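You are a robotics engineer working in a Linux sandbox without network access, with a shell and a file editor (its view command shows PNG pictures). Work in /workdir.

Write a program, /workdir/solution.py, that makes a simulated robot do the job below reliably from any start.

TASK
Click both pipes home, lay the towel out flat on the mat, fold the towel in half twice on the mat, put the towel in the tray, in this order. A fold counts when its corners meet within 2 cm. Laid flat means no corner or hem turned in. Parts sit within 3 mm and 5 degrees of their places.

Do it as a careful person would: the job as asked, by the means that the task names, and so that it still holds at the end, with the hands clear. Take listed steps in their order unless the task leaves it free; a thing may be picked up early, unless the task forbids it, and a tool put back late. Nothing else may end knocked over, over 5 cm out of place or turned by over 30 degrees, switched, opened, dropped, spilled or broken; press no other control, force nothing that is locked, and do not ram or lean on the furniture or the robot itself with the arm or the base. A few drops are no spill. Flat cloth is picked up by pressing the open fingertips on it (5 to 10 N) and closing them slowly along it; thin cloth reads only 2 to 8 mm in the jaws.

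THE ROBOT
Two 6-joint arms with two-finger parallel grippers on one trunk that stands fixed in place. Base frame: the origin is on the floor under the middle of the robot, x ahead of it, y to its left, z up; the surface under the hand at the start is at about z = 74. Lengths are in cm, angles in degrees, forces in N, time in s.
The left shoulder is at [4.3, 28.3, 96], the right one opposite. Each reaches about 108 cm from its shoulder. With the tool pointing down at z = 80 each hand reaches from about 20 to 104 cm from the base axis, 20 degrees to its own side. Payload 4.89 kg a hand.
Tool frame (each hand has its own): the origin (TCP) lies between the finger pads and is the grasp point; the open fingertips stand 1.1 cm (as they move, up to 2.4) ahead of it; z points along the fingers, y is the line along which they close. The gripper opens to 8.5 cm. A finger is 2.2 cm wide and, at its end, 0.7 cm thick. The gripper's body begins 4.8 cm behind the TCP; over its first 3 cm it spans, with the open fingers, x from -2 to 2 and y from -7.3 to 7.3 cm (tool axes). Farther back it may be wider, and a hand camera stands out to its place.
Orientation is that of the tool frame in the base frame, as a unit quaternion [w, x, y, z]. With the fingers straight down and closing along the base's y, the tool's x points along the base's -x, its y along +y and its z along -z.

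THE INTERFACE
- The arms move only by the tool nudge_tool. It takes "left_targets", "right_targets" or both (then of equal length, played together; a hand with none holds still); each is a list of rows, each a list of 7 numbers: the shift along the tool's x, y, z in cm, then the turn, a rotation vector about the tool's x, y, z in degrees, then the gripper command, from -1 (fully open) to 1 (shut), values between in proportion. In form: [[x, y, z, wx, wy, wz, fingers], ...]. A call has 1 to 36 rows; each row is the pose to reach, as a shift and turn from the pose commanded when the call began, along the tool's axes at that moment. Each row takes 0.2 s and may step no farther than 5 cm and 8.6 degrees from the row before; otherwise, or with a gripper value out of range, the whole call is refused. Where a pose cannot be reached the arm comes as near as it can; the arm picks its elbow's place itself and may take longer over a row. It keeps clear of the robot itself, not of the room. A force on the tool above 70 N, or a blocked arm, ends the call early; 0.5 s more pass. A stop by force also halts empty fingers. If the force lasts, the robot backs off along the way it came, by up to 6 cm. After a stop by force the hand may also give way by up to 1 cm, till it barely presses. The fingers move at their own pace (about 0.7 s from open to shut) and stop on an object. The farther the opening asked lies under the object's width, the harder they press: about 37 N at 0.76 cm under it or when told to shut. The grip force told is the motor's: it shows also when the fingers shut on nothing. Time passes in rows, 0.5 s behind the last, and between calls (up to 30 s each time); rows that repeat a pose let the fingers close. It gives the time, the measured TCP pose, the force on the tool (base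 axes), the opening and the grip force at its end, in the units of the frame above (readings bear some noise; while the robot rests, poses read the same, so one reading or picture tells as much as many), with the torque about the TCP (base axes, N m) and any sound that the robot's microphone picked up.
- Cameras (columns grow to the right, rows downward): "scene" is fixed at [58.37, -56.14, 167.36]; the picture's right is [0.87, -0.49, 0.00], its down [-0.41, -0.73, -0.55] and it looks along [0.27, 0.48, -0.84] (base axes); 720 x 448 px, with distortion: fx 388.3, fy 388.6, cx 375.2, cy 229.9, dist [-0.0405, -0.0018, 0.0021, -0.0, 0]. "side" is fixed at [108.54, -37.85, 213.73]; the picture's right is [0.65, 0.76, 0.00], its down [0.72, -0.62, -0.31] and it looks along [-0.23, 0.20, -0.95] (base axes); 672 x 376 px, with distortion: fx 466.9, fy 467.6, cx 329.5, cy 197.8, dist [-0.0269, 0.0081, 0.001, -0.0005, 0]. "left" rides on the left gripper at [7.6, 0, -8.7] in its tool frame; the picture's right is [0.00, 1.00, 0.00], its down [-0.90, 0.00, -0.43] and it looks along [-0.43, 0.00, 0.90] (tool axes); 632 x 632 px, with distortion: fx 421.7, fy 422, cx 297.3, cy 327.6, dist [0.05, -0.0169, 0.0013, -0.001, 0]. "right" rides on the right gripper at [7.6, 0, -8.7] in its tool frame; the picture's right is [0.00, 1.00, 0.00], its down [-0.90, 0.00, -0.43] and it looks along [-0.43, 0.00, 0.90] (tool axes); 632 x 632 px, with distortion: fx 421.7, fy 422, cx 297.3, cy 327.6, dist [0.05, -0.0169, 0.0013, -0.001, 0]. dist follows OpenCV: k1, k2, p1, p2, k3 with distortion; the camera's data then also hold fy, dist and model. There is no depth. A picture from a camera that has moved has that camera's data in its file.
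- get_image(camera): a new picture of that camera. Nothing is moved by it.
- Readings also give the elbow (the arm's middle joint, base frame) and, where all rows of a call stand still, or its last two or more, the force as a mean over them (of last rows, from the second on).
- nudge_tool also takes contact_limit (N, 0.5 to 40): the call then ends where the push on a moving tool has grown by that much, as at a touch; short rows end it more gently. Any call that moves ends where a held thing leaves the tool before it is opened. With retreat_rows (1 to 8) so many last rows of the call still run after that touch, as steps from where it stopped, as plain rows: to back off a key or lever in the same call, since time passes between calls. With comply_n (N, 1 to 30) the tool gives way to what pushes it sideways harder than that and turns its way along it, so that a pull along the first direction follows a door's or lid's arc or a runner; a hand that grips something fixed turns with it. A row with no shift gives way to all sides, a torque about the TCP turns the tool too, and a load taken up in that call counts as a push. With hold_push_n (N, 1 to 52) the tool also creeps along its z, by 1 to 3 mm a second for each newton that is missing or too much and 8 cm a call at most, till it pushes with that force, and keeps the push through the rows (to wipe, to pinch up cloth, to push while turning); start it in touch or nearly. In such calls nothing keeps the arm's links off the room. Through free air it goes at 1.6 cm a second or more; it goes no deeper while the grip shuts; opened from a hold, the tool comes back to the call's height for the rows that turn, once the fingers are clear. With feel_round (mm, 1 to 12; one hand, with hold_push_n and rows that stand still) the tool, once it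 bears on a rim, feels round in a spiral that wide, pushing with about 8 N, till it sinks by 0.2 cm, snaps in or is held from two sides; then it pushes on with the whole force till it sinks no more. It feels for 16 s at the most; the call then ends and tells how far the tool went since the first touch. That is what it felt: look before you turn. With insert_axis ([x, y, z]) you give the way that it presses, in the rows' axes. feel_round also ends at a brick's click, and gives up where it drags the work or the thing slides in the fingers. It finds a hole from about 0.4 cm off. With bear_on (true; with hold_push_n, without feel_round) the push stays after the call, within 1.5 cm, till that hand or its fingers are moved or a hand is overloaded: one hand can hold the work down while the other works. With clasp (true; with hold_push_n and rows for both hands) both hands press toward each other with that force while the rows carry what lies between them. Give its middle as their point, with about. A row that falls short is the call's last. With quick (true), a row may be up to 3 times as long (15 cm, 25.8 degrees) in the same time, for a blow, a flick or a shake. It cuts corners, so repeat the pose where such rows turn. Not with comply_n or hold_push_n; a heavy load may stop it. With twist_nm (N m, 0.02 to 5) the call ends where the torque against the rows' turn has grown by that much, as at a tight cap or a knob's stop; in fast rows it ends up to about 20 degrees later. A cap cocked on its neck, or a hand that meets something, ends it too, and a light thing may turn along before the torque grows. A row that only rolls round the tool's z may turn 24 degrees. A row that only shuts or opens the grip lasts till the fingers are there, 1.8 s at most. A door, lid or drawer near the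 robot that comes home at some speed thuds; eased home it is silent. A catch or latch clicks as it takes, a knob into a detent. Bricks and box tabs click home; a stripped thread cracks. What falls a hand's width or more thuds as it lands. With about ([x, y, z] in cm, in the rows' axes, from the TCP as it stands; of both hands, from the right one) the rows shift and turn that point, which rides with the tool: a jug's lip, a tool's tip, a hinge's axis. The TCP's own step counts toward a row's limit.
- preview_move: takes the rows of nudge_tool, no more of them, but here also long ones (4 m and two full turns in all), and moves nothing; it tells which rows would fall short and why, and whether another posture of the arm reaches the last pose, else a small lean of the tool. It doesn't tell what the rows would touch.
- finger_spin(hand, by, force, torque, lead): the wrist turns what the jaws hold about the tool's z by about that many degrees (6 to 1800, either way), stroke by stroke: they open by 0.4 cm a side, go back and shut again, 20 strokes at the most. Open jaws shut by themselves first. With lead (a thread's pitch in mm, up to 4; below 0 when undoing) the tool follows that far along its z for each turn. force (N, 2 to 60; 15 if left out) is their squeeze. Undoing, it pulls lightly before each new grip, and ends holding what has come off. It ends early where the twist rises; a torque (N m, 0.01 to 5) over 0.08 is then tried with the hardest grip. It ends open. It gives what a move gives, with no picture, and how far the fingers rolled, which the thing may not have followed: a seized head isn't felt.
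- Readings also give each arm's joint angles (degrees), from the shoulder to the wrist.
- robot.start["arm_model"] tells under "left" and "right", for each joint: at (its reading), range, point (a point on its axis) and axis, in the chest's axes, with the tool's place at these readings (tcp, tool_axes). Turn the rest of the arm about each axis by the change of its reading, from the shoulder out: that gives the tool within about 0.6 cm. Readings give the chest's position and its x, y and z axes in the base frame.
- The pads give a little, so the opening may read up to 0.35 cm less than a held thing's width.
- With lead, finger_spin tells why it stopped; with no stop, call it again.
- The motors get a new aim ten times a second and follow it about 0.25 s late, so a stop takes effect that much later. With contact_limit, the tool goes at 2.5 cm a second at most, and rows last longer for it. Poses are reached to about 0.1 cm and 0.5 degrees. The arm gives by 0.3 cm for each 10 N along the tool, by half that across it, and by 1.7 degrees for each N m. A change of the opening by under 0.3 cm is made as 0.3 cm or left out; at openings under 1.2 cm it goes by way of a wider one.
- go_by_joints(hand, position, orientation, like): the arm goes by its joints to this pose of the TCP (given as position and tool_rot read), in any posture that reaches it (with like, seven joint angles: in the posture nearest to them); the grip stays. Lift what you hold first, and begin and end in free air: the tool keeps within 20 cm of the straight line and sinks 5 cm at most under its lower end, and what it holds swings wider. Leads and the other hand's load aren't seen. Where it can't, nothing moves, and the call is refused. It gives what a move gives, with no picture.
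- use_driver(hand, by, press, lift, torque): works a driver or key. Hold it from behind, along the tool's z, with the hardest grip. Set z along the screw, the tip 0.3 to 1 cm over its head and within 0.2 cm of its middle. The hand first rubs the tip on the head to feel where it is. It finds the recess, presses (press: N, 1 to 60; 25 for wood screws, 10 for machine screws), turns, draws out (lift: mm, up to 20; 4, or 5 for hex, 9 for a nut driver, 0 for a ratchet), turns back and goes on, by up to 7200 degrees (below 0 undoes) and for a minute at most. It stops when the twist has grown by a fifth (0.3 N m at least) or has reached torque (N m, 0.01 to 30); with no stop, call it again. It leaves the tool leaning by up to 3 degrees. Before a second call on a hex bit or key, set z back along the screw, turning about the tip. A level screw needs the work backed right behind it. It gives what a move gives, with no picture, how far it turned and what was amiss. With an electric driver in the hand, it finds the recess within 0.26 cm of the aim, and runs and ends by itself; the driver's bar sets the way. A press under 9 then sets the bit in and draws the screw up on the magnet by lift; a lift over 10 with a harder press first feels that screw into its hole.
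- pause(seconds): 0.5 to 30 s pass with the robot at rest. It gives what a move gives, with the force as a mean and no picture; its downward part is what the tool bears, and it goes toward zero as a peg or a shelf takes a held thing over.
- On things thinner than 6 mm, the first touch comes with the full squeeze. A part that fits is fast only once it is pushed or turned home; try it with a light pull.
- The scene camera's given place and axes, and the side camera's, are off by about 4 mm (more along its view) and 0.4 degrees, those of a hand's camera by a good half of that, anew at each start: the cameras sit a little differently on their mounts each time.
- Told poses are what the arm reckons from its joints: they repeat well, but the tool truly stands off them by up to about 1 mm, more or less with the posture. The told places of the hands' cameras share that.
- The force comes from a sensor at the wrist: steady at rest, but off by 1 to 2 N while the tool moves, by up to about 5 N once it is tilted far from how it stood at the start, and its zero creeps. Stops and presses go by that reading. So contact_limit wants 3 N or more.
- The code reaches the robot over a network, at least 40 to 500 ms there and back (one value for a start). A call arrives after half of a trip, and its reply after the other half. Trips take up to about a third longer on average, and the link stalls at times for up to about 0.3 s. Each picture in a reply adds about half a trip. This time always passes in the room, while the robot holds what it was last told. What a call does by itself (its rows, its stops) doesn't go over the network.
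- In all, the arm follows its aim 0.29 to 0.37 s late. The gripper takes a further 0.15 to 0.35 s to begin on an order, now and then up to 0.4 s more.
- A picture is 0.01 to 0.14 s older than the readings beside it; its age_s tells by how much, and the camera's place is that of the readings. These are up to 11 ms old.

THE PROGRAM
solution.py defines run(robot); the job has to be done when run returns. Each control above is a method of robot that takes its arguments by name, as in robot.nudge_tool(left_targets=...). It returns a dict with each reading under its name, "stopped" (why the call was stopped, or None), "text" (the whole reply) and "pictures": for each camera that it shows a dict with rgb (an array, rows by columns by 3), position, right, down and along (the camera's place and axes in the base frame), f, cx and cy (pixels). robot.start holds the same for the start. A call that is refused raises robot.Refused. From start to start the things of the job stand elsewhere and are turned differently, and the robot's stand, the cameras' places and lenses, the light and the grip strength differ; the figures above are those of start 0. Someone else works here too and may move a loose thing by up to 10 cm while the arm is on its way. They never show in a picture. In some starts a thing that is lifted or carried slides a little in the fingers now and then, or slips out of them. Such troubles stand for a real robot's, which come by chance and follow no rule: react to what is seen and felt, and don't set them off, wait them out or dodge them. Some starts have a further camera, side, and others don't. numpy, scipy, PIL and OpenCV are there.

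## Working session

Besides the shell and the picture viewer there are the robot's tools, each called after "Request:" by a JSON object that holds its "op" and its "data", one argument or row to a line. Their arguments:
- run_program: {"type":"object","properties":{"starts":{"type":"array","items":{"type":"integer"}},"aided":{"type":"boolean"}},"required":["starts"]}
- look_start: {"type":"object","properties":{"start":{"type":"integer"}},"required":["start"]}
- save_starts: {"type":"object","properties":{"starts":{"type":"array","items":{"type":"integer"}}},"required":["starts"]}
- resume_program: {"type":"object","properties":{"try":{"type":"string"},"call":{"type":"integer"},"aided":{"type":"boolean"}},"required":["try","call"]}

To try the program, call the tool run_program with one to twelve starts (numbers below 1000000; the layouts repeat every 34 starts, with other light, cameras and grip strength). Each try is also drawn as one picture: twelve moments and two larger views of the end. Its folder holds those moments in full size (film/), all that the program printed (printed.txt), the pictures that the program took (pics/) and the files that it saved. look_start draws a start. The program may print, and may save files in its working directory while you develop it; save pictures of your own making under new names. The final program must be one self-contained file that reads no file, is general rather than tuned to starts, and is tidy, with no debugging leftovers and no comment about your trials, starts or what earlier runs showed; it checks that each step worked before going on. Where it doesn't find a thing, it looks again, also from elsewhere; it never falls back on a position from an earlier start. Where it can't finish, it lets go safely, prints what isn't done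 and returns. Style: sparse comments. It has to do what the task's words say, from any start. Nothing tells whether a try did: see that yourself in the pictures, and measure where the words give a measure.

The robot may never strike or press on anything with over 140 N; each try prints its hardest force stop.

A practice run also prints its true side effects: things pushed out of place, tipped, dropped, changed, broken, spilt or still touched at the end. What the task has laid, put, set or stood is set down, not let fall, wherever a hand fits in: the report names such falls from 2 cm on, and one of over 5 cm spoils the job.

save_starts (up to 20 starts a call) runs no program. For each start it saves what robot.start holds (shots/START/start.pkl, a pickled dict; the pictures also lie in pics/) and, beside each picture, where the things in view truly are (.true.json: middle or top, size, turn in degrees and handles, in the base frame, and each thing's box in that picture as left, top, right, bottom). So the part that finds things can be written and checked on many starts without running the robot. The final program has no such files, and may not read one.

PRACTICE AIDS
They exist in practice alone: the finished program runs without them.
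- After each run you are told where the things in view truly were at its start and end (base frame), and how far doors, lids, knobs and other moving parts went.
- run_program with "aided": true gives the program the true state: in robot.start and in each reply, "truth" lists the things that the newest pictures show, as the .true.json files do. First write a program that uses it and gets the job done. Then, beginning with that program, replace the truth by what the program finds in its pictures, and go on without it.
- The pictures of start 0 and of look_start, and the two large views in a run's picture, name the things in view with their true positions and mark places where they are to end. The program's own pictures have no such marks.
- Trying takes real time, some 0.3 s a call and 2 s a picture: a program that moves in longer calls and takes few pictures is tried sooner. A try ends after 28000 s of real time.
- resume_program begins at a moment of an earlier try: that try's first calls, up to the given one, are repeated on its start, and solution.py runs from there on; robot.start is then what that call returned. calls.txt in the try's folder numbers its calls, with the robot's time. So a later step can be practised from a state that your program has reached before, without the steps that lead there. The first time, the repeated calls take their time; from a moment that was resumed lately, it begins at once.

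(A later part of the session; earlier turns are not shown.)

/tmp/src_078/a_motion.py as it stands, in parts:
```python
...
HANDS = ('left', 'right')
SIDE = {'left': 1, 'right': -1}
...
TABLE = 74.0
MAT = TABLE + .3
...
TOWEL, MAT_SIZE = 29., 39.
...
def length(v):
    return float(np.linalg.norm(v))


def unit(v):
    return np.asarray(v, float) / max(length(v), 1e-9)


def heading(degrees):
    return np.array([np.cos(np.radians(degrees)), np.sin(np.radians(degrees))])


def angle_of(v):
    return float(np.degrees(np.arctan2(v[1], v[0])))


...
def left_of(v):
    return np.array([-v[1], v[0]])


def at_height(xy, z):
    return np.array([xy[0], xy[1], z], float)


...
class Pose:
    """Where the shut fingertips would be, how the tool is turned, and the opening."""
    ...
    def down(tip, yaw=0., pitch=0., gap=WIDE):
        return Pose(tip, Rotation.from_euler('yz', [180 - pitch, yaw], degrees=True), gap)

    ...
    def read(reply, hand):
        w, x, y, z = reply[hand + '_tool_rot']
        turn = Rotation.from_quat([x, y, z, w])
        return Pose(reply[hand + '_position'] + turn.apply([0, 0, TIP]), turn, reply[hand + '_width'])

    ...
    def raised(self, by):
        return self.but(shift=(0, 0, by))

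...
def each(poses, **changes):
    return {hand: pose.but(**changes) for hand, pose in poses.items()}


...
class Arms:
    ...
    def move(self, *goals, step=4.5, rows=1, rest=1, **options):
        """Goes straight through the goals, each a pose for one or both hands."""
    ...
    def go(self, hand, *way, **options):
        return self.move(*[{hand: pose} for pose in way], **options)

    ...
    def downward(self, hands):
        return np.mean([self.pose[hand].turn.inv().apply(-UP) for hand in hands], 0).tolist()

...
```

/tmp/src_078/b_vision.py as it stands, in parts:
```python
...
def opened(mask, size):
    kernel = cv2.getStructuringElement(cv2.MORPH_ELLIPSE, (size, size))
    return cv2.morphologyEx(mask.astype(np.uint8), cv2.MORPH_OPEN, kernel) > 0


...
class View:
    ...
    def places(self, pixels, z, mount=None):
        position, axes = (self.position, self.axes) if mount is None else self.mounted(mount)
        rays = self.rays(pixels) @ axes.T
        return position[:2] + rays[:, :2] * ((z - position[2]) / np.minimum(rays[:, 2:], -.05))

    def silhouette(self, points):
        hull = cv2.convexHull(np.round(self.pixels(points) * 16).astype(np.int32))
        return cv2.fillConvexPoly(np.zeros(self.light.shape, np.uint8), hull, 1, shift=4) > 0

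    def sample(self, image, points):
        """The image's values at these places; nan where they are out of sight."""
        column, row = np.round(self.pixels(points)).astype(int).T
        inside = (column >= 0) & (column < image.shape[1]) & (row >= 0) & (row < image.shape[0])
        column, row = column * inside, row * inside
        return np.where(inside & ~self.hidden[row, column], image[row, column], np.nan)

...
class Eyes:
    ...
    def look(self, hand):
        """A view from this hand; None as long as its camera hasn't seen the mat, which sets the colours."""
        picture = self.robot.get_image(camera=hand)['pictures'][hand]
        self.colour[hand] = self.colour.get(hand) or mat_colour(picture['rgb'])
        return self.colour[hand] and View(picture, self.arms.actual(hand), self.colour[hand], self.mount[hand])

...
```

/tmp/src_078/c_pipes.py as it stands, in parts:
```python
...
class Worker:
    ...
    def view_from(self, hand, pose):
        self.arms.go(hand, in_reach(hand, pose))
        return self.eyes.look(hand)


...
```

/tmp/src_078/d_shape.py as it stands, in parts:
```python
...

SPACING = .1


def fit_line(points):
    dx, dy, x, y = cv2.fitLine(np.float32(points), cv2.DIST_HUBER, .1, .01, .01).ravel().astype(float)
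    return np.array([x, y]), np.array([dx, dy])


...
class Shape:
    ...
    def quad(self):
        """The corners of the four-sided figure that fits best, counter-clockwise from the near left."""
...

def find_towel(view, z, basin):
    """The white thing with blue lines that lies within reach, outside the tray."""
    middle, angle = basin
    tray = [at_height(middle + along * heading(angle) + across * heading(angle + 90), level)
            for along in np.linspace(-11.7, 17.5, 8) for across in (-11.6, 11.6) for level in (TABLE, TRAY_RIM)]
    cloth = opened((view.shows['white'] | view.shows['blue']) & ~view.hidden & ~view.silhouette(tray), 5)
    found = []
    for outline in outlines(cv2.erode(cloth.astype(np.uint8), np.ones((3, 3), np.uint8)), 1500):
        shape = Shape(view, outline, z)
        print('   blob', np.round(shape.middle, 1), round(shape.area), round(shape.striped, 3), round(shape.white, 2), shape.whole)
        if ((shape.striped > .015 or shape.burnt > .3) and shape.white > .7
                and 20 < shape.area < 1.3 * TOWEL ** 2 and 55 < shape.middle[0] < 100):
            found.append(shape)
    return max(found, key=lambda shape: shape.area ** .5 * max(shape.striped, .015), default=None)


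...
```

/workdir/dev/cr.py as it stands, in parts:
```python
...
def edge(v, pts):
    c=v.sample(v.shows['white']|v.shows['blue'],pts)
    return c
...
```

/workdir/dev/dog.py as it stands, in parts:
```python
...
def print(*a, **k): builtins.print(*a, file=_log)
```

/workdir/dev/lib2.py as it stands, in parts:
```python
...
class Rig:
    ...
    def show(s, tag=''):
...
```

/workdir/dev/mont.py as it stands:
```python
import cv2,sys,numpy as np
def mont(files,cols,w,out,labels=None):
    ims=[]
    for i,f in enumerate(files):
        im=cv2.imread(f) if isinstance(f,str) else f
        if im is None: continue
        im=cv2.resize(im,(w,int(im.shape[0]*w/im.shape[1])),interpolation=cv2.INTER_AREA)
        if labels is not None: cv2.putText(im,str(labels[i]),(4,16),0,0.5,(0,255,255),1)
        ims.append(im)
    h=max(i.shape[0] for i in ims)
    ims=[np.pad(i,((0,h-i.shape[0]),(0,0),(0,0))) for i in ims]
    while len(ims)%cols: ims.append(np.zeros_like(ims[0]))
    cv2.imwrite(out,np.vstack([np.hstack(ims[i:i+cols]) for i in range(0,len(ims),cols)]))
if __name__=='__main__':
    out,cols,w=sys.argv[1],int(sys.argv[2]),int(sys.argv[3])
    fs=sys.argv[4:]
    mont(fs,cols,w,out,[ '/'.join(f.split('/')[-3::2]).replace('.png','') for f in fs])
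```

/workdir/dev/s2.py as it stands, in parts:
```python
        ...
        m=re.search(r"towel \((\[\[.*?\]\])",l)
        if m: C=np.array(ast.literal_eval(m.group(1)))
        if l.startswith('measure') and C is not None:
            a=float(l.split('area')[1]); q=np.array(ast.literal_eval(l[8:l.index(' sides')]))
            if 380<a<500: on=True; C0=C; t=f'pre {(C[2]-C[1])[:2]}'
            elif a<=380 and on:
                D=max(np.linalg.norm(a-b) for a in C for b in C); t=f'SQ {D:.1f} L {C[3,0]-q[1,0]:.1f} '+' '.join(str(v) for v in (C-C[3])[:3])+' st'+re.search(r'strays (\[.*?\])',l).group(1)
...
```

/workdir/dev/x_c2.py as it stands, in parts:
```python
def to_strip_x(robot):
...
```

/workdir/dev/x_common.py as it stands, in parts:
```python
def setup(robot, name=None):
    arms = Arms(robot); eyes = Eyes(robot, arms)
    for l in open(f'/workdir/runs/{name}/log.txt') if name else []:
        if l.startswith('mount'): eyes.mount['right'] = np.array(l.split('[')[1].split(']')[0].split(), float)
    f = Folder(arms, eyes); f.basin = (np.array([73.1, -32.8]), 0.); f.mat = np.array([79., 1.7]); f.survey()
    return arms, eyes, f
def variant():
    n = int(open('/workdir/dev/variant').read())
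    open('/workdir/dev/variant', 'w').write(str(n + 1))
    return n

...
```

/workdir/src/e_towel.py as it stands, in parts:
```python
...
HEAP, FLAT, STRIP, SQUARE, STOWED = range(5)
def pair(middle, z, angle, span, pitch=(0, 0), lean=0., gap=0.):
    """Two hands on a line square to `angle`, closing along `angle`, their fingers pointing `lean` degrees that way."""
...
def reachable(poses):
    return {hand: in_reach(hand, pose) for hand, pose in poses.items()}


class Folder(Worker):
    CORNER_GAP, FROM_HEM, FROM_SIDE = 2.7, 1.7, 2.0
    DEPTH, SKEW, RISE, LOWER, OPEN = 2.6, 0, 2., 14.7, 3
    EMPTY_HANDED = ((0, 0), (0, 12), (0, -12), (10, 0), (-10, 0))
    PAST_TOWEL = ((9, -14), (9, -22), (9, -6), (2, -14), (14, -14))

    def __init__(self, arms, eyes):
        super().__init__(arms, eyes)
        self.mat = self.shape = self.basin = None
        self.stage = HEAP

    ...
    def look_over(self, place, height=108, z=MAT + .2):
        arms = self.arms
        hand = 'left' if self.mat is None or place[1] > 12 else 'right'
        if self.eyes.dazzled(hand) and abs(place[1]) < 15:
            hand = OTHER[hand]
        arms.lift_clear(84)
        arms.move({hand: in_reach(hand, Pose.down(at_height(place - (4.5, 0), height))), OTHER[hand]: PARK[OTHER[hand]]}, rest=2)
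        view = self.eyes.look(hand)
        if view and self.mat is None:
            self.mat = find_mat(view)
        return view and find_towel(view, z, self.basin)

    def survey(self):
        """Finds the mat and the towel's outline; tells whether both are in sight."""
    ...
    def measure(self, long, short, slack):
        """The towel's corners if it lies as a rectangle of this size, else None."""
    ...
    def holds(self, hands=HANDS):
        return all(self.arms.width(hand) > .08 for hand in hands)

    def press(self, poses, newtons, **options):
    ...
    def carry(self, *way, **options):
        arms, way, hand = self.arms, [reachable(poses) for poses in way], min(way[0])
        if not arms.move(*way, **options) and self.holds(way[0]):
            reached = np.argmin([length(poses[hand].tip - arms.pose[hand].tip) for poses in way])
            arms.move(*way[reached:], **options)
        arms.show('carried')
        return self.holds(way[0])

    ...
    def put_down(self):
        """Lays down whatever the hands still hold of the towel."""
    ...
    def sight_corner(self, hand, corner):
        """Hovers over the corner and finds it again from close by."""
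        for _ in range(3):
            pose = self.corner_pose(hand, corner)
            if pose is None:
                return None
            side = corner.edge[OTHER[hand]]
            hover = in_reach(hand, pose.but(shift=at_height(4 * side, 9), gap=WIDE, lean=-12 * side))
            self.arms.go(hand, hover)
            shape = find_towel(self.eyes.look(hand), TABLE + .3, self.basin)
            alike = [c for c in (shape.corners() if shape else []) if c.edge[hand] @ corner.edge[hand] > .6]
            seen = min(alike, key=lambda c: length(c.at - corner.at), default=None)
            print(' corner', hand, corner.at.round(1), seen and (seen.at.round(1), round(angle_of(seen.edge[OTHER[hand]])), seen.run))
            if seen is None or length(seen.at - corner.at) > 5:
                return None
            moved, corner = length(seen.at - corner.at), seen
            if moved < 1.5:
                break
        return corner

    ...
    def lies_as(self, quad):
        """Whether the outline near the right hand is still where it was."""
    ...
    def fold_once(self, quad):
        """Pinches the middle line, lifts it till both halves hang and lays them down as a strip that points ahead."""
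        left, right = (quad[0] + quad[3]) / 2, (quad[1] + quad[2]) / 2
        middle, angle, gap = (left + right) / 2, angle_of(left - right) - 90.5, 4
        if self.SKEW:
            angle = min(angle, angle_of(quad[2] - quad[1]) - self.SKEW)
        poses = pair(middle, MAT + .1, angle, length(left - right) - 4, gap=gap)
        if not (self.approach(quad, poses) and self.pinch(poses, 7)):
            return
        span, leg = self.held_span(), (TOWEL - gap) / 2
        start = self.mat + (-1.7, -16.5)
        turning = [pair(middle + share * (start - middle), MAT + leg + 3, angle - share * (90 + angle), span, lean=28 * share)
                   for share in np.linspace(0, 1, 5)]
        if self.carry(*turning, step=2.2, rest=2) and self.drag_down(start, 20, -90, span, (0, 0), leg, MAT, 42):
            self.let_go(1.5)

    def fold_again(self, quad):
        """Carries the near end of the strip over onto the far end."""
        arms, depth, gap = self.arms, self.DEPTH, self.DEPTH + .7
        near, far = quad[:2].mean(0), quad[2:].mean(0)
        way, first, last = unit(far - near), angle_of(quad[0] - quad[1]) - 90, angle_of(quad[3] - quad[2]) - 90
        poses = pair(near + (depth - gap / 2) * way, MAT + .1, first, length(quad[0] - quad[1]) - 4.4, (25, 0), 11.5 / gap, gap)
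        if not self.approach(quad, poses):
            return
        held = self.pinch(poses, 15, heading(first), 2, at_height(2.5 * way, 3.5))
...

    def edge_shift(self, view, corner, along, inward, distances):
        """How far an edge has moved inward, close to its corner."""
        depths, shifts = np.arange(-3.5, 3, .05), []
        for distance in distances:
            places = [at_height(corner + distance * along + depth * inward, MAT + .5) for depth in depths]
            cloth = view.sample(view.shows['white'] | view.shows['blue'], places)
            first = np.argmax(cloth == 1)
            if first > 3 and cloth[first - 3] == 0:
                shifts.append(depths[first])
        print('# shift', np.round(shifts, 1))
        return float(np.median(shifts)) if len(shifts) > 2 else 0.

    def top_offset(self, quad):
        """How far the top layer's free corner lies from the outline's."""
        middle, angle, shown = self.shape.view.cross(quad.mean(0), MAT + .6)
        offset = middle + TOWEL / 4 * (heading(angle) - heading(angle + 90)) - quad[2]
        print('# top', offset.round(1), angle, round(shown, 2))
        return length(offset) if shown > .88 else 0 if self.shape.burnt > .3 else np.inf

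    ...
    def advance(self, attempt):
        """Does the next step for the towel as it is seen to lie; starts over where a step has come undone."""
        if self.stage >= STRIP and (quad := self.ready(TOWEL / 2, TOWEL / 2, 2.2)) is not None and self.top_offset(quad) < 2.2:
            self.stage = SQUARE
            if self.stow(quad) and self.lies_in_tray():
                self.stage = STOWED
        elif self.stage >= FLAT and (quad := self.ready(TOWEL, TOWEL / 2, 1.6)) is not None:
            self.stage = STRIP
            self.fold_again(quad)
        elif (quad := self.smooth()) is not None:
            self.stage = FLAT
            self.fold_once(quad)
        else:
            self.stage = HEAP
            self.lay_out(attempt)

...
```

```bash
cd /workdir; python3 - <<'E'
p='src/e_towel.py'; s=open(p).read()
a=s.index("    def fold_again("); b=s.index("    def edge_shift(")
s=s[:a]+'''    def slide_to_brink(self, quad):
        """Slides the strip till its near end stands out over the table's front edge."""
        arms, (brink, inward) = self.arms, self.brink
        far = quad[2:].mean(0)
        way = unit(far - quad[:2].mean(0))
        spot = far - (TOWEL - 9) * way
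        goal = spot + (9 - self.OVERHANG - (spot - brink) @ inward) * inward
        pose = Pose.down(at_height(spot, MAT + .2), angle_of(way), 0, 6)
        arms.go('right', pose.raised(10))
        if self.lies_as(quad):
            self.press({'right': pose}, 4)
            slid = Pose.down(at_height(goal, arms.pose['right'].tip[2]), angle_of(inward), 0, 6)
            arms.go('right', slid, step=.7, hold_push_n=4, insert_axis=arms.downward(['right']))
            arms.go('right', arms.pose['right'].raised(2), step=1, rest=0)

    def overhanging(self):
        """The corners of the strip if it lies ready at the table's edge, else None."""
        quad, (brink, inward) = self.measure(TOWEL - self.OVERHANG - BRINK_MARGIN, TOWEL / 2, 1.3), self.brink
        if quad is None or np.abs((quad[:2] - brink) @ inward).max() > BRINK_MARGIN + .6:
            return None
        return quad

    def fold_again(self, quad):
        """Takes both layers of the overhanging end by their faces and lays them over onto the far end."""
        arms, (brink, inward) = self.arms, self.brink
        near, far = quad[:2].mean(0), quad[2:].mean(0)
        near = near - (near - brink) @ inward * inward
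        way, across, span = unit(far - near), unit(quad[3] - quad[2]), length(quad[0] - quad[1]) - 2 * self.INSET
        at_brink = lambda ahead, rise, lean, gap: pair(near + ahead * inward, TABLE + rise, angle_of(inward), span, (22, 18), lean, gap)
        ready = {hand: Pose.down(at_height(near + 18 * SIDE[hand] * across, 92), -90 * SIDE[hand], 20, 5) for hand in HANDS}
        arms.move(ready, at_brink(-6, 8, 45, 5), at_brink(-5, -.4, 68, 5), rest=0)
        arms.move(at_brink(-.7, -.4, 68, 5), step=1, rest=0, contact_limit=5)
        arms.show('at brink')
        arms.move(at_brink(-.7, .5, 68, 0), rows=6, rest=3)
        arms.show('pinched')
        self.eyes.look('right')
        if not self.holds():
            arms.move(at_brink(-.7, .5, 68, 4), at_brink(-5, .5, 68, 4), at_brink(-6, 12, 30, 4), ready)
            return
        self.carry(at_brink(1.8, 3.8, 50, 0), at_brink(6.5, 8, 20, 0), step=1.8, rest=0)
        held = TOWEL - length(far - near) - .7
        radius, corner = TOWEL / 2 - held - self.SLACK, quad[2]
        print('# held', round(held, 2))
        for tries_left in (2, 1, 0):
            def poses(ahead, rise, lean):
                middle = corner + (ahead - TOWEL / 2) * way + (self.INSET + span / 2) * across
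                return pair(middle, MAT + rise, angle_of(across) - 90, span, (24, 14), lean)
            arc = [poses(*radius * heading(elevation), lean) for elevation, lean in ((83, 0), (50, -6), (29, -10))]
            if not self.carry(arc[0], step=1.8):
                return
            corner = self.corner_near(corner, way, across)[0]
            arc = [poses(*radius * heading(elevation), lean) for elevation, lean in ((83, 0), (50, -6), (29, -10))]
            if not self.carry(*arc[1:], poses(TOWEL / 2 - held - .8, 2, -12), step=1.5):
                return
            corner, excess = self.corner_near(corner, way, across)
            print('# excess', round(excess, 2), 'radius', round(radius, 2), 'back', round(radius, 2))
            if abs(excess) < .3 or not tries_left:
                break
            radius += float(np.clip(1.5 * excess, -2, 2))
            self.carry(*arc[:0:-1], step=1.8, rest=0)
        self.unhand(way, 3)

    def corner_near(self, corner, way, across):
        """Where the strip's far corner now lies, and by how much the part from there to the fold is too long."""
        view, beside = self.eyes.look('right'), np.arange(1.5, 5, .4)
        corner = corner - way * self.edge_shift(view, corner, across, -way, beside)
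        corner = corner + across * self.edge_shift(view, corner, -way, across, np.arange(.7, 2.3, .3))
        return corner, -self.edge_shift(view, corner - self.LOWER * way, across, way, beside)

    def unhand(self, way, gap):
        """Opens the jaws toward `way`, so that the hem between them falls flat on that side."""
        arms = self.arms
        arms.move(each(arms.pose, gap=gap, shift=at_height((gap / 2 - .3) * way, 0)), rows=4, rest=2)
        arms.move(*[reachable(each(arms.pose, shift=at_height(ahead * way, rise))) for ahead, rise in ((.5, 2.5), (-2, 9))], step=1.5, rest=0)

'''+s[b:]
s=s.replace("DEPTH, SKEW, RISE, LOWER, OPEN = 2.6, 0, 2., 14.7, 3","OVERHANG, INSET, SLACK, LOWER = 2.8, 2.2, 1.3, 14.8")
s=s.replace("""        if self.SKEW:
            angle = min(angle, angle_of(quad[2] - quad[1]) - self.SKEW)
""","")
s=s.replace("self.mat = self.shape = self.basin = None","self.mat = self.brink = self.shape = self.basin = None")
s=s.replace("""        return view and find_towel(view, z, self.basin)
""","""        return view and find_towel(view, z, self.basin, self.brink)

    def sight_brink(self):
        for offset in (0, 10, -10):
            place = self.mat + (-MAT_SIZE / 2 + 11, offset)
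            self.brink = self.brink or find_brink(self.view_from('right', Pose.down(at_height(place, 100))), self.mat)
        print('# brink', self.brink)
""")
s=s.replace("find_towel(self.eyes.look(hand), TABLE + .3, self.basin)","find_towel(self.eyes.look(hand), TABLE + .3, self.basin, self.brink)")
s=s.replace("""            self.stage = STRIP
            self.fold_again(quad)
""","""            self.stage = STRIP
            self.slide_to_brink(quad)
        elif self.stage >= STRIP and (quad := self.overhanging()) is not None:
            self.fold_again(quad)
""")
s=s.replace("""        for offset in (0, 10, -10):
            place = self.mat + (-MAT_SIZE / 2 + 11, offset)
            self.brink = self.brink or find_brink(self.view_from('right', Pose.down(at_height(place, 100))), self.mat)
""","""        for offset in (0, -10, 10):
            pose = Pose.down(at_height(self.mat + (-MAT_SIZE / 2 + 11, offset), 100))
            self.brink = self.brink or find_brink(self.view_from('right', pose), self.mat)
""")
open(p,'w').write(s)
p='src/d_shape.py'; s=open(p).read()
s=s.replace("SPACING = .1\n","SPACING = .1\nBRINK_MARGIN = .6\n")
s=s.replace("def find_towel(view, z, basin):","def find_towel(view, z, basin, brink):")
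s=s.replace("""    cloth = opened((view.shows['white'] | view.shows['blue']) & ~view.hidden & ~view.silhouette(tray), 5)
""","""    cloth = (view.shows['white'] | view.shows['blue']) & ~view.hidden & ~view.silhouette(tray)
    if brink:
        rows, columns = np.nonzero(cloth)
        cloth[rows, columns] = (view.places(np.column_stack([columns, rows]), TABLE) - brink[0]) @ brink[1] > BRINK_MARGIN
    cloth = opened(cloth, 5)
""")
s+='''

def find_brink(view, mat):
    """A point on the table's front edge, where the brown ends, and the way from there onto the table."""
    xs, points = mat[0] - MAT_SIZE / 2 - np.arange(.5, 10, .05), []
    for y in mat[1] + np.arange(-19, 20, 1):
        red = view.sample(view.tint[..., 0], [(x, y, TABLE) for x in xs])
        drop = np.nan_to_num(red[:-10] - red[10:])
        if drop.max() > .15:
            points.append((xs[5:-5][drop > .8 * drop.max()].mean(), y))
    points = np.array([p for p in points if abs(p[0] - np.median([x for x, _ in points])) < 1])
    if len(points) > 12:
        point, way = fit_line(points)
        return point, left_of(way) * -np.sign(way[1])
'''
open(p,'w').write(s)
open('dev/x4.py','w').write('''def fold2(f):
    f.sight_brink()
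    for i in range(4):
        f.survey()
        if (q := f.ready(TOWEL, TOWEL / 2, 1.6)) is not None: f.slide_to_brink(q)
        elif (q := f.overhanging()) is not None: f.fold_again(q); f.put_down()
        else: break
    f.top_offset(f.shape.quad())

def run(robot):
    arms, eyes, f = setup(robot, '071_start129')
    fold2(f)
''')
E
dev/mk.sh 900 src/[a-y]_*.py dev/hook.py dev/x_common.py dev/x_c2.py dev/x4.py
```

```text
(no output)
```

Request:
{"op": "resume_program", "data": {
  "try": "071_start129",
  "call": 102,
  "aided": true
}}

```text
start 129: the program ran to its end; ended at 238 s after 29 calls; force stops 0; side effects: none; picture: runs/082_start129/film.png
truly, at the start (base frame, cm): overflow pipe middle [95.1, -23.8, 76.6], turned -180.0 degrees; overflow pipe middle [95.2, -30.8, 76.6], turned -180.0 degrees; towel middle [77.6, 34.7, 75.7], its own corners [[74.4, 43.0, 74.1], [81.9, 38.4, 74.1], [79.9, 20.9, 74.5], [66.4, 36.3, 74.2]], 32% lying open; mat top [79.0, 1.7, 74.3], turned -90.0 degrees; wet tray top [73.1, -32.8, 74.4], turned -90.0 degrees; tray middle [76.0, -32.8, 75.4], turned -90.0 degrees; pipe holder middle [95.2, -27.3, 74.8], turned -90.0 degrees
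truly, at the end (base frame, cm): overflow pipe middle [87.1, -27.7, 76.4], turned -179.0 degrees; overflow pipe middle [87.1, -37.7, 76.4], turned -179.0 degrees; towel middle [77.1, -0.4, 74.8], its own corners [[83.6, -7.9, 75.0], [84.6, -7.0, 74.8], [83.6, -6.6, 76.4], [83.6, -7.6, 74.5]], 27% lying open; mat top [79.0, 1.7, 74.3], turned -90.0 degrees; wet tray top [73.2, -32.8, 74.4], turned -90.0 degrees
```

```bash
cd /workdir; sed -E "s/, 'top'.*//" runs/082_start129/log.txt | grep -v blob | cut -c1-200; python3 dev/mont.py dev/m.png 4 400 $(ls runs/082_start129/pics/*.png | tail -8)
```

```text
      TRUTH 194.6 overflow pipe ([87.1, -27.7, 76.4], 0, -179.0) ; overflow pipe ([87.1, -37.7, 76.4], 0, -179.0) ; towel ([[92.2, -8.1, 75.3], [63.3, -8.1, 74.7], [63.3, -7.7, 74.4], [92.2, -7.7, 74.
      TRUTH 196.1 tray ([76.1, -32.8, 75.4], 0, -90.0)
# brink (array([57.64928436,  5.0999999 ]), array([ 0.99999911, -0.001332  ]))
measure [[62.6, 6.5], [63.0, -7.9], [92.2, -7.9], [92.2, 6.6]] sides [14.5 29.1 14.5 29.6] diag 32.9 32.6 strays [0.3 0.3] area 426
      TRUTH 199.9 pipe holder ([95.2, -27.3, 74.8], 0, -90.0)
lies_as [(0, 33), (0, 34)]
   PUSHROWS 13 dt 3.2 {'right': ([0.12, -0.01, -0.01], 6.01, [1.2, 0.1, 4.7])} ["right joints allow a turn about the tool's z of: [150.0, -200.0]"]
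      TRUTH 212.3 towel ([[84.2, -8.0, 75.3], [55.2, -8.1, 73.0], [55.6, -7.7, 72.2], [84.2, -7.6, 74.9]]
measure [[58.5, 6.5], [58.4, -8.0], [84.1, -7.8], [84.0, 6.6]] sides [14.6 25.7 14.5 25.5] diag 29.4 29.5 strays [0.2 0.2] area 373
measure [[58.5, 6.5], [58.4, -8.0], [84.1, -7.8], [84.0, 6.6]] sides [14.6 25.7 14.5 25.5] diag 29.4 29.5 strays [0.2 0.2] area 373
at brink t 220.6 | l [57.05, 4.31, 73.65] F[-1.0, -1.4, 0.9] w4.99 | r [56.99, -5.88, 73.62] F[-1.6, 0.0, 0.5] w4.96  
pinched t 223.0 | l [56.99, 4.22, 74.57] F[-1.6, -1.6, 0.6] w0.31 | r [56.96, -5.89, 74.55] F[-1.6, -0.1, 0.0] w0.31  
      TRUTH 223.0 towel ([[83.6, -7.8, 75.3], [54.8, -7.5, 75.4], [57.3, -7.4, 74.3], [83.6, -7.4, 74.9]]
carried t 225.3 | l [64.26, 4.28, 82.12] F[0.0, 0.5, -0.7] w0.25 | r [64.13, -5.91, 82.04] F[-1.5, 0.0, 0.1] w0.31  
# held 1.89
carried t 227.1 | l [70.95, 4.46, 85.56] F[-0.2, 0.0, -0.5] w0.25 | r [70.98, -5.67, 85.56] F[-0.9, -0.1, 0.4] w0.31  
      TRUTH 227.1 towel ([[83.7, -7.8, 75.3], [71.0, -7.2, 87.8], [70.9, -7.2, 85.3], [83.7, -7.4, 74.9]]
# shift [0.4 0.3 0.4 0.4 0.4 0.5 0.5 0.5 0.6]
# shift [0.2 0.2 0.1 0.1 0.1 0.1]
# shift [-1.5 -1.6 -1.6 -1.7 -1.6 -1.7 -1.6 -1.6 -1.6]
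carried t 230.5 | l [81.01, 4.69, 76.32] F[-0.3, -0.1, -0.6] w0.25 | r [81.07, -5.48, 76.33] F[-0.2, 0.1, 0.1] w0.31  
      TRUTH 230.5 towel ([[83.5, -7.9, 75.3], [81.5, -7.0, 78.5], [80.9, -7.0, 76.2], [83.5, -7.5, 74.9]]
# shift [0.1 0.1 0.1 0.1 0.1]
# shift [ 0.1 -0.  -0.1 -0.1 -0.2 -0.2]
# shift [-0.1 -0.3 -0.4 -0.3 -0.3 -0.3 -0.3 -0.2 -0.3]
# excess 0.25 radius 11.31 back 11.31
      TRUTH 238.3 towel ([[83.6, -7.9, 75.0], [84.6, -7.0, 74.8], [83.6, -6.6, 76.4], [83.6, -7.6, 74.5]]
measure [[69.9, 7.2], [69.9, -7.5], [84.7, -7.8], [84.6, 7.4]] sides [14.8 14.7 15.2 14.7] diag 21.1 21.0 strays [0.9 0.2] area 220
measure [[69.9, 7.2], [69.9, -7.5], [84.7, -7.8], [84.6, 7.4]] sides [14.8 14.7 15.2 14.7] diag 21.1 21.0 strays [0.9 0.2] area 220
# top [0.  0.8] 2 1.0
```

View /workdir/dev/m.png

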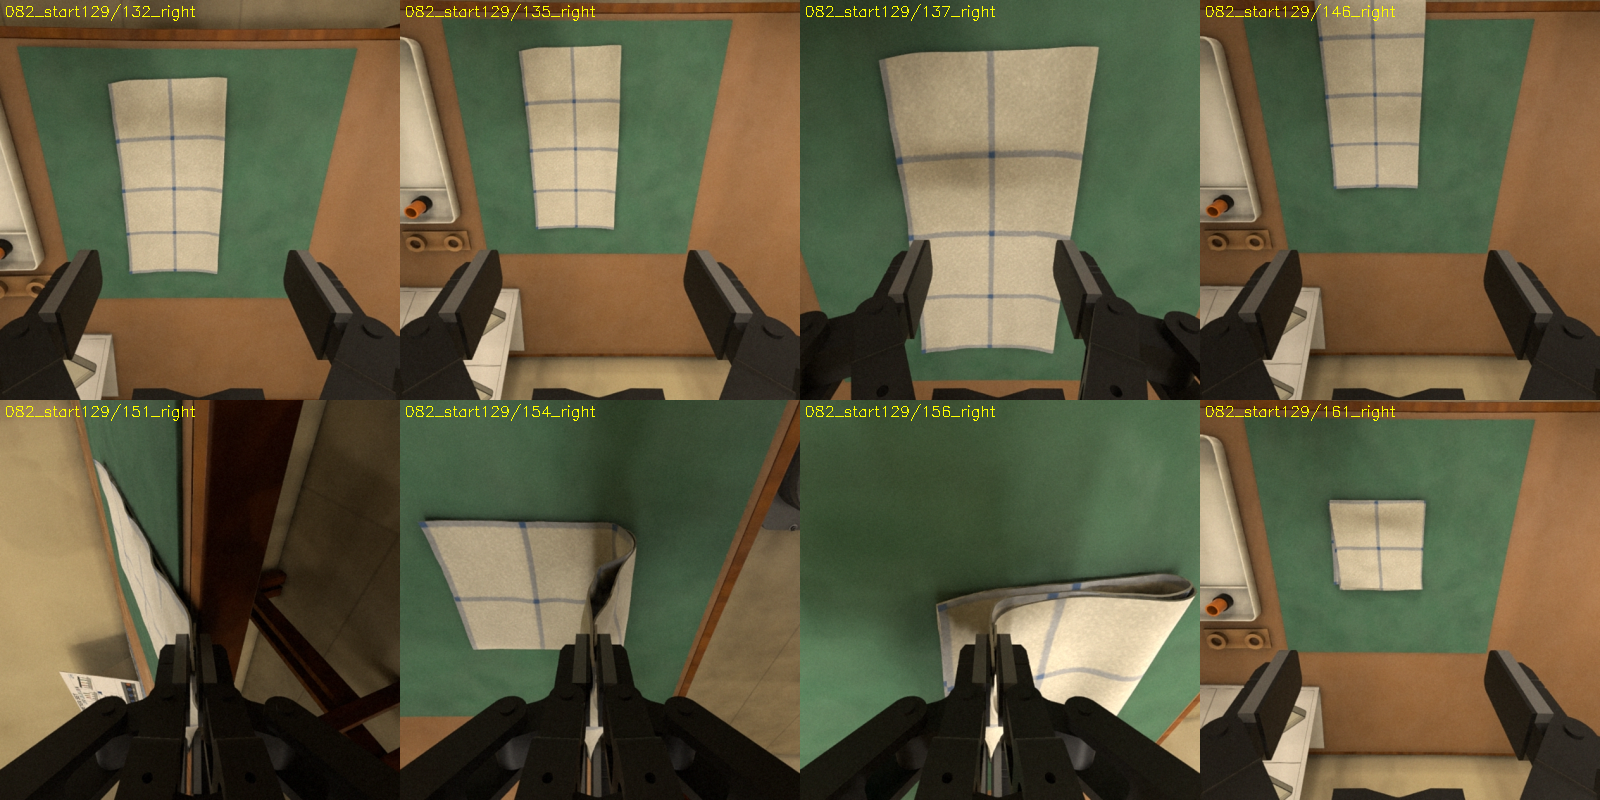

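```bash
cd /workdir; python3 - <<'E'
p='src/e_towel.py'; s=open(p).read()
a=s.index("        at_brink = lambda"); b=s.index("        radius, corner = TOWEL")
s=s[:a]+'''
        def lower_finger(ahead, rise, gap, lean=68):
            ahead, rise = np.array([ahead, rise]) + gap / 2 * heading(lean)
            return pair(near + ahead * inward, TABLE + rise, angle_of(inward), span, (22, 18), lean, gap)

        ready = {hand: Pose.down(at_height(near + 18 * SIDE[hand] * across, 92), -90 * SIDE[hand], 20, 5) for hand in HANDS}
        arms.move(ready, lower_finger(-7, 6, 5, 45), lower_finger(-5, -2.7, 5), rest=0)
        arms.move(lower_finger(-.7, -2.7, 5), step=1, rest=0, contact_limit=5)
        arms.show('at brink')
        arms.move(*[lower_finger(*place) for place in ((-.8, -1.4, 4), (-1.5, .1, 3), (-1.3, .9, 2.4), (-.2, .9, 2), (-.2, .9, 0))], rows=3, rest=3)
        arms.show('pinched')
        self.eyes.look('right')
        if not self.holds():
            arms.move(lower_finger(-.2, .9, 3), lower_finger(-5, .9, 3), lower_finger(-6, 12, 4, 30), ready)
            return
        self.carry(lower_finger(2.3, 4, 0, 50), lower_finger(7, 8, 0, 20), step=1.8, rest=0)
        held = TOWEL - length(far - near) - .3
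'''+s[b:]
s=s.replace("OVERHANG, INSET, SLACK, LOWER = 2.8,","OVERHANG, INSET, SLACK, LOWER = 2.4,")
open(p,'w').write(s)
p='dev/x_common.py'; s=open(p).read()
s=s.replace("""    n = int(open('/workdir/dev/variant').read())
    open('/workdir/dev/variant', 'w').write(str(n + 1))
    return n""","""    import fcntl
    with open('/workdir/dev/variant', 'r+') as h:
        fcntl.flock(h, fcntl.LOCK_EX); n = int(h.read() or 0); h.seek(0); h.write(str(n + 1)); h.flush()
    return n""")
open(p,'w').write(s)
s=open('dev/x4.py').read()
s=s[:s.index('def run(')]+'''def run(robot):
    v = [(2.2,), (2.6,)][variant() % 2]
    Folder.OVERHANG, = v; print('# V', v)
    f = to_strip_x(robot)
    if f: fold2(f)
'''
open('dev/x4.py','w').write(s)
p='dev/s2.py'; s=open(p).read()
s=s.replace("if 380<a<500: on=True; C0=C; t=f'pre {(C[2]-C[1])[:2]}'\n            elif a<=380 and on:","if 320<a<500: on=True; t=f'pre {(C[2]-C[1])[:2]}' if a>400 else f'droop {74-C[1,2]:.1f}/{74-C[2,2]:.1f}'\n            elif a<=320 and on:")
s=s.replace("        if m: C=np.array(ast.literal_eval(m.group(1)))\n","        if m:\n            C=np.array(ast.literal_eval(m.group(1)))\n            if tip: out.append(f'grip {C[2]-C[1]}'); tip=None\n        if on and l.startswith('pinched'): tip=True\n")
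open(p,'w').write(s)
E
dev/mk.sh 1500 src/[a-y]_*.py dev/hook.py dev/x_common.py dev/x_c2.py dev/x4.py
```

```text
(no output)
```

Request:
{"op": "run_program", "data": {
  "starts": [112,113,114,115,116,117,118,119,120,121,122,123],
  "aided": true
}}

```text
start 112: the program ran to its end; ended at 212 s after 102 calls; force stops 0; side effects: none; picture: runs/083_start112/film.png
truly, at the start (base frame, cm): overflow pipe middle [95.1, -25.3, 76.6], turned -178.0 degrees; overflow pipe middle [95.3, -32.3, 76.6], turned -178.0 degrees; towel middle [77.6, 34.7, 75.7], its own corners [[74.4, 43.0, 74.1], [81.9, 38.4, 74.1], [79.9, 20.9, 74.5], [66.4, 36.3, 74.2]], 32% lying open; mat top [79.0, 1.7, 74.3], turned -90.0 degrees; wet tray top [73.1, -32.8, 74.4], turned -90.0 degrees; tray middle [76.0, -32.8, 75.4], turned -90.0 degrees; pipe holder middle [95.2, -28.8, 74.8], turned -88.0 degrees
truly, at the end (base frame, cm): overflow pipe middle [95.1, -25.3, 76.6], turned -178.0 degrees; overflow pipe middle [95.3, -32.3, 76.6], turned -178.0 degrees; towel middle [77.5, -0.7, 74.8], its own corners [[84.4, -7.4, 74.6], [85.5, -7.2, 74.7], [84.2, -7.3, 76.4], [84.4, -7.1, 74.4]], 26% lying open; mat top [79.0, 1.7, 74.3], turned -90.0 degrees; wet tray top [73.1, -32.8, 74.4], turned -90.0 degrees

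start 113: the program ran to its end; ended at 189 s after 96 calls; force stops 0; side effects: none; picture: runs/083_start113/film.png
truly, at the start (base frame, cm): overflow pipe middle [95.5, -29.3, 76.6], turned -178.0 degrees; overflow pipe middle [95.7, -36.3, 76.6], turned -178.0 degrees; towel middle [77.6, 34.7, 75.7], its own corners [[74.4, 43.0, 74.1], [81.9, 38.4, 74.1], [79.9, 20.9, 74.5], [66.4, 36.3, 74.2]], 32% lying open; mat top [79.0, 1.7, 74.3], turned -90.0 degrees; wet tray top [73.1, -32.8, 74.4], turned -90.0 degrees; tray middle [76.0, -32.8, 75.4], turned -90.0 degrees; pipe holder middle [95.6, -32.8, 74.8], turned -88.0 degrees
truly, at the end (base frame, cm): overflow pipe middle [95.5, -29.3, 76.6], turned -178.0 degrees; overflow pipe middle [95.7, -36.3, 76.6], turned -178.0 degrees; towel middle [76.9, -0.3, 74.7], its own corners [[83.8, -7.7, 75.0], [84.2, -6.7, 75.0], [83.4, -6.8, 75.2], [83.6, -7.3, 74.6]], 25% lying open; mat top [79.0, 1.7, 74.3], turned -90.0 degrees; wet tray top [73.1, -32.8, 74.4], turned -90.0 degrees

start 114: the program ran to its end; ended at 193 s after 102 calls; force stops 0; side effects: none; picture: runs/083_start114/film.png
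truly, at the start (base frame, cm): overflow pipe middle [97.0, -29.5, 76.6], turned 169.0 degrees; overflow pipe middle [95.6, -36.4, 76.6], turned 169.0 degrees; towel middle [77.6, 34.7, 75.7], its own corners [[74.4, 43.0, 74.1], [81.9, 38.4, 74.1], [79.9, 20.9, 74.5], [66.4, 36.4, 74.2]], 32% lying open; mat top [79.0, 1.7, 74.3], turned -90.0 degrees; wet tray top [73.2, -32.8, 74.4], turned -90.0 degrees; tray middle [76.0, -32.8, 75.4], turned -90.0 degrees
truly, at the end (base frame, cm): overflow pipe middle [97.0, -29.5, 76.6], turned 169.0 degrees; overflow pipe middle [95.6, -36.4, 76.6], turned 169.0 degrees; towel middle [77.1, -0.4, 74.7], its own corners [[84.2, -7.8, 75.1], [84.2, -6.6, 75.0], [83.6, -6.9, 75.1], [84.2, -7.6, 74.7]], 26% lying open; mat top [79.0, 1.7, 74.3], turned -90.0 degrees; wet tray top [73.2, -32.8, 74.4], turned -90.0 degrees

start 115: the program ran to its end; ended at 229 s after 103 calls; force stops 0; side effects: none; picture: runs/083_start115/film.png
truly, at the start (base frame, cm): overflow pipe middle [95.4, -29.6, 76.6], turned 176.0 degrees; overflow pipe middle [94.9, -36.5, 76.6], turned 176.0 degrees; towel middle [77.6, 34.7, 75.7], its own corners [[74.4, 43.0, 74.1], [81.9, 38.4, 74.1], [79.9, 20.9, 74.5], [66.4, 36.4, 74.2]], 32% lying open; mat top [79.0, 1.7, 74.3], turned -90.0 degrees; wet tray top [73.2, -32.8, 74.4], turned -90.0 degrees; tray middle [76.0, -32.8, 75.4], turned -90.0 degrees
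truly, at the end (base frame, cm): overflow pipe middle [95.4, -29.6, 76.6], turned 176.0 degrees; overflow pipe middle [94.9, -36.5, 76.6], turned 176.0 degrees; towel middle [69.4, -1.2, 74.3], its own corners [[84.3, -8.1, 75.3], [55.2, -8.4, 73.6], [55.1, -7.7, 72.7], [84.2, -7.8, 75.0]], 48% lying open; mat top [79.0, 1.7, 74.3], turned -90.0 degrees; wet tray top [73.2, -32.8, 74.4], turned -90.0 degrees; tray middle [76.0, -32.8, 75.4], turned -90.0 degrees; pipe holder middle [95.2, -33.1, 74.8], turned -94.0 degrees

start 116: the program ran to its end; ended at 249 s after 111 calls; force stops 0; side effects: none; picture: runs/083_start116/film.png
truly, at the start (base frame, cm): overflow pipe middle [96.2, -23.7, 76.6], turned 178.0 degrees; overflow pipe middle [96.0, -30.7, 76.6], turned 178.0 degrees; towel middle [77.6, 34.7, 75.7], its own corners [[74.4, 43.0, 74.1], [81.9, 38.4, 74.1], [79.9, 20.9, 74.5], [66.4, 36.3, 74.2]], 32% lying open; mat top [79.0, 1.7, 74.3], turned -90.0 degrees; wet tray top [73.1, -32.8, 74.4], turned -90.0 degrees
truly, at the end (base frame, cm): overflow pipe middle [96.2, -23.7, 76.6], turned 178.0 degrees; overflow pipe middle [96.0, -30.7, 76.6], turned 178.0 degrees; towel middle [78.0, -0.8, 74.7], its own corners [[84.2, -7.9, 74.7], [85.7, -7.8, 74.4], [84.4, -8.1, 75.0], [84.3, -7.4, 74.5]], 28% lying open; mat top [79.0, 1.7, 74.3], turned -90.0 degrees; wet tray top [73.1, -32.8, 74.4], turned -90.0 degrees

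start 117: the program ran to its end; ended at 225 s after 102 calls; force stops 0; side effects: none; picture: runs/083_start117/film.png
truly, at the start (base frame, cm): overflow pipe middle [97.0, -29.0, 76.6], turned 174.0 degrees; overflow pipe middle [96.2, -36.0, 76.6], turned 174.0 degrees; towel middle [77.6, 34.7, 75.7], its own corners [[74.4, 43.0, 74.1], [81.9, 38.4, 74.1], [79.9, 20.9, 74.5], [66.4, 36.4, 74.2]], 32% lying open; mat top [79.0, 1.7, 74.3], turned -90.0 degrees; wet tray top [73.2, -32.8, 74.4], turned -90.0 degrees; tray middle [76.0, -32.8, 75.4], turned -90.0 degrees
truly, at the end (base frame, cm): overflow pipe middle [97.0, -29.0, 76.6], turned 174.0 degrees; overflow pipe middle [96.2, -36.0, 76.6], turned 174.0 degrees; towel middle [77.2, -1.2, 74.7], its own corners [[84.4, -8.3, 75.0], [84.2, -8.1, 75.1], [83.3, -8.1, 75.1], [84.3, -8.0, 74.4]], 25% lying open; mat top [79.0, 1.7, 74.3], turned -90.0 degrees; wet tray top [73.2, -32.8, 74.4], turned -90.0 degrees

start 118: the program ran to its end; ended at 182 s after 97 calls; force stops 0; side effects: none; picture: runs/083_start118/film.png
truly, at the start (base frame, cm): overflow pipe middle [96.6, -27.7, 76.6], turned 171.0 degrees; overflow pipe middle [95.5, -34.6, 76.6], turned 171.0 degrees; towel middle [77.6, 34.7, 75.7], its own corners [[74.4, 43.0, 74.1], [81.9, 38.4, 74.1], [79.9, 20.9, 74.5], [66.4, 36.3, 74.2]], 32% lying open; mat top [79.0, 1.7, 74.3], turned -90.0 degrees; wet tray top [73.1, -32.8, 74.4], turned -90.0 degrees
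truly, at the end (base frame, cm): overflow pipe middle [96.6, -27.7, 76.6], turned 171.0 degrees; overflow pipe middle [95.5, -34.6, 76.6], turned 171.0 degrees; towel middle [77.8, -0.5, 74.7], its own corners [[84.3, -8.2, 75.0], [84.3, -7.8, 75.1], [84.0, -7.9, 75.2], [84.4, -7.9, 74.6]], 27% lying open; mat top [79.0, 1.7, 74.3], turned -90.0 degrees; wet tray top [73.1, -32.8, 74.4], turned -90.0 degrees

start 119: the program ran to its end; ended at 251 s after 105 calls; force stops 0; side effects: none; picture: runs/083_start119/film.png
truly, at the start (base frame, cm): overflow pipe middle [96.2, -29.9, 76.6], turned 172.0 degrees; overflow pipe middle [95.2, -36.9, 76.6], turned 172.0 degrees; towel middle [77.6, 34.7, 75.7], its own corners [[74.4, 43.0, 74.1], [81.9, 38.4, 74.1], [79.9, 20.9, 74.5], [66.4, 36.3, 74.2]], 32% lying open; mat top [79.0, 1.7, 74.3], turned -90.0 degrees; wet tray top [73.1, -32.8, 74.4], turned -90.0 degrees; tray middle [76.0, -32.8, 75.4], turned -90.0 degrees; pipe holder middle [95.7, -33.4, 74.8], turned -98.0 degrees
truly, at the end (base frame, cm): overflow pipe middle [96.2, -29.9, 76.6], turned 172.0 degrees; overflow pipe middle [95.2, -36.9, 76.6], turned 172.0 degrees; towel middle [69.3, -0.2, 74.2], its own corners [[84.0, -7.4, 75.2], [55.2, -7.2, 72.5], [55.6, -6.4, 72.0], [83.8, -7.1, 74.7]], 48% lying open; mat top [79.0, 1.7, 74.3], turned -90.0 degrees; wet tray top [73.1, -32.8, 74.4], turned -90.0 degrees; tray middle [76.0, -32.8, 75.4], turned -90.0 degrees

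start 120: the program ran to its end; ended at 222 s after 106 calls; force stops 0; side effects: none; picture: runs/083_start120/film.png
truly, at the start (base frame, cm): overflow pipe middle [97.2, -28.2, 76.6], turned 176.0 degrees; overflow pipe middle [96.7, -35.2, 76.6], turned 176.0 degrees; towel middle [77.6, 34.7, 75.7], its own corners [[74.4, 43.0, 74.1], [81.9, 38.4, 74.1], [79.9, 20.9, 74.5], [66.4, 36.3, 74.2]], 32% lying open; mat top [79.0, 1.7, 74.3], turned -90.0 degrees; wet tray top [73.1, -32.8, 74.4], turned -90.0 degrees
truly, at the end (base frame, cm): overflow pipe middle [97.2, -28.2, 76.6], turned 176.0 degrees; overflow pipe middle [96.7, -35.2, 76.6], turned 176.0 degrees; towel middle [78.7, -1.1, 74.7], its own corners [[84.8, -8.3, 74.7], [87.0, -7.7, 74.4], [85.3, -8.1, 74.8], [84.6, -8.1, 74.4]], 28% lying open; mat top [79.0, 1.7, 74.3], turned -90.0 degrees; wet tray top [73.1, -32.8, 74.4], turned -90.0 degrees

start 121: the program ran to its end; ended at 299 s after 145 calls; force stops 0; side effects: none; picture: runs/083_start121/film.png
truly, at the start (base frame, cm): overflow pipe middle [94.8, -23.2, 76.6], turned -174.0 degrees; overflow pipe middle [95.6, -30.2, 76.6], turned -174.0 degrees; towel middle [77.6, 34.7, 75.7], its own corners [[74.4, 43.0, 74.1], [81.9, 38.4, 74.1], [79.9, 20.9, 74.5], [66.4, 36.3, 74.2]], 32% lying open; mat top [79.0, 1.7, 74.3], turned -90.0 degrees; wet tray top [73.1, -32.8, 74.4], turned -90.0 degrees
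truly, at the end (base frame, cm): overflow pipe middle [94.8, -23.2, 76.6], turned -174.0 degrees; overflow pipe middle [95.6, -30.2, 76.6], turned -174.0 degrees; towel middle [77.9, -0.5, 74.7], its own corners [[83.8, -8.0, 74.7], [85.2, -8.0, 74.7], [84.7, -7.5, 74.9], [83.7, -7.8, 74.4]], 26% lying open; mat top [79.0, 1.7, 74.3], turned -90.0 degrees; wet tray top [73.1, -32.8, 74.4], turned -90.0 degrees

start 122: the program ran to its end; ended at 212 s after 109 calls; force stops 0; side effects: none; picture: runs/083_start122/film.png
truly, at the start (base frame, cm): overflow pipe middle [95.2, -25.3, 76.6], turned -160.0 degrees; overflow pipe middle [97.6, -31.9, 76.6], turned -160.0 degrees; towel middle [77.6, 34.7, 75.7], its own corners [[74.4, 43.0, 74.1], [81.9, 38.4, 74.1], [79.9, 20.9, 74.5], [66.4, 36.3, 74.2]], 32% lying open; mat top [79.0, 1.7, 74.3], turned -90.0 degrees; wet tray top [73.1, -32.8, 74.4], turned -90.0 degrees; tray middle [76.0, -32.8, 75.4], turned -90.0 degrees; pipe holder middle [96.4, -28.6, 74.8], turned -70.0 degrees
truly, at the end (base frame, cm): overflow pipe middle [95.2, -25.3, 76.6], turned -160.0 degrees; overflow pipe middle [97.6, -31.9, 76.6], turned -160.0 degrees; towel middle [79.2, -1.5, 74.7], its own corners [[85.7, -8.1, 74.6], [87.6, -8.1, 74.4], [86.1, -8.3, 74.8], [85.4, -8.0, 74.4]], 28% lying open; mat top [79.0, 1.7, 74.3], turned -90.0 degrees; wet tray top [73.1, -32.8, 74.4], turned -90.0 degrees

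start 123: the program ran to its end; ended at 235 s after 107 calls; force stops 0; side effects: none; picture: runs/083_start123/film.png
truly, at the start (base frame, cm): overflow pipe middle [96.7, -26.7, 76.6], turned 170.0 degrees; overflow pipe middle [95.5, -33.6, 76.6], turned 170.0 degrees; towel middle [77.6, 34.7, 75.7], its own corners [[74.4, 43.0, 74.1], [81.9, 38.4, 74.1], [79.9, 20.9, 74.5], [66.4, 36.3, 74.2]], 32% lying open; mat top [79.0, 1.7, 74.3], turned -90.0 degrees; wet tray top [73.1, -32.8, 74.4], turned -90.0 degrees; tray middle [76.0, -32.8, 75.4], turned -90.0 degrees; pipe holder middle [96.1, -30.2, 74.8], turned -100.0 degrees
truly, at the end (base frame, cm): overflow pipe middle [96.7, -26.7, 76.6], turned 170.0 degrees; overflow pipe middle [95.5, -33.6, 76.6], turned 170.0 degrees; towel middle [77.8, -0.5, 74.7], its own corners [[84.9, -7.6, 74.9], [85.0, -7.2, 75.0], [84.8, -7.1, 75.1], [85.0, -7.2, 74.5]], 25% lying open; mat top [79.0, 1.7, 74.3], turned -90.0 degrees; wet tray top [73.1, -32.8, 74.4], turned -90.0 degrees
```

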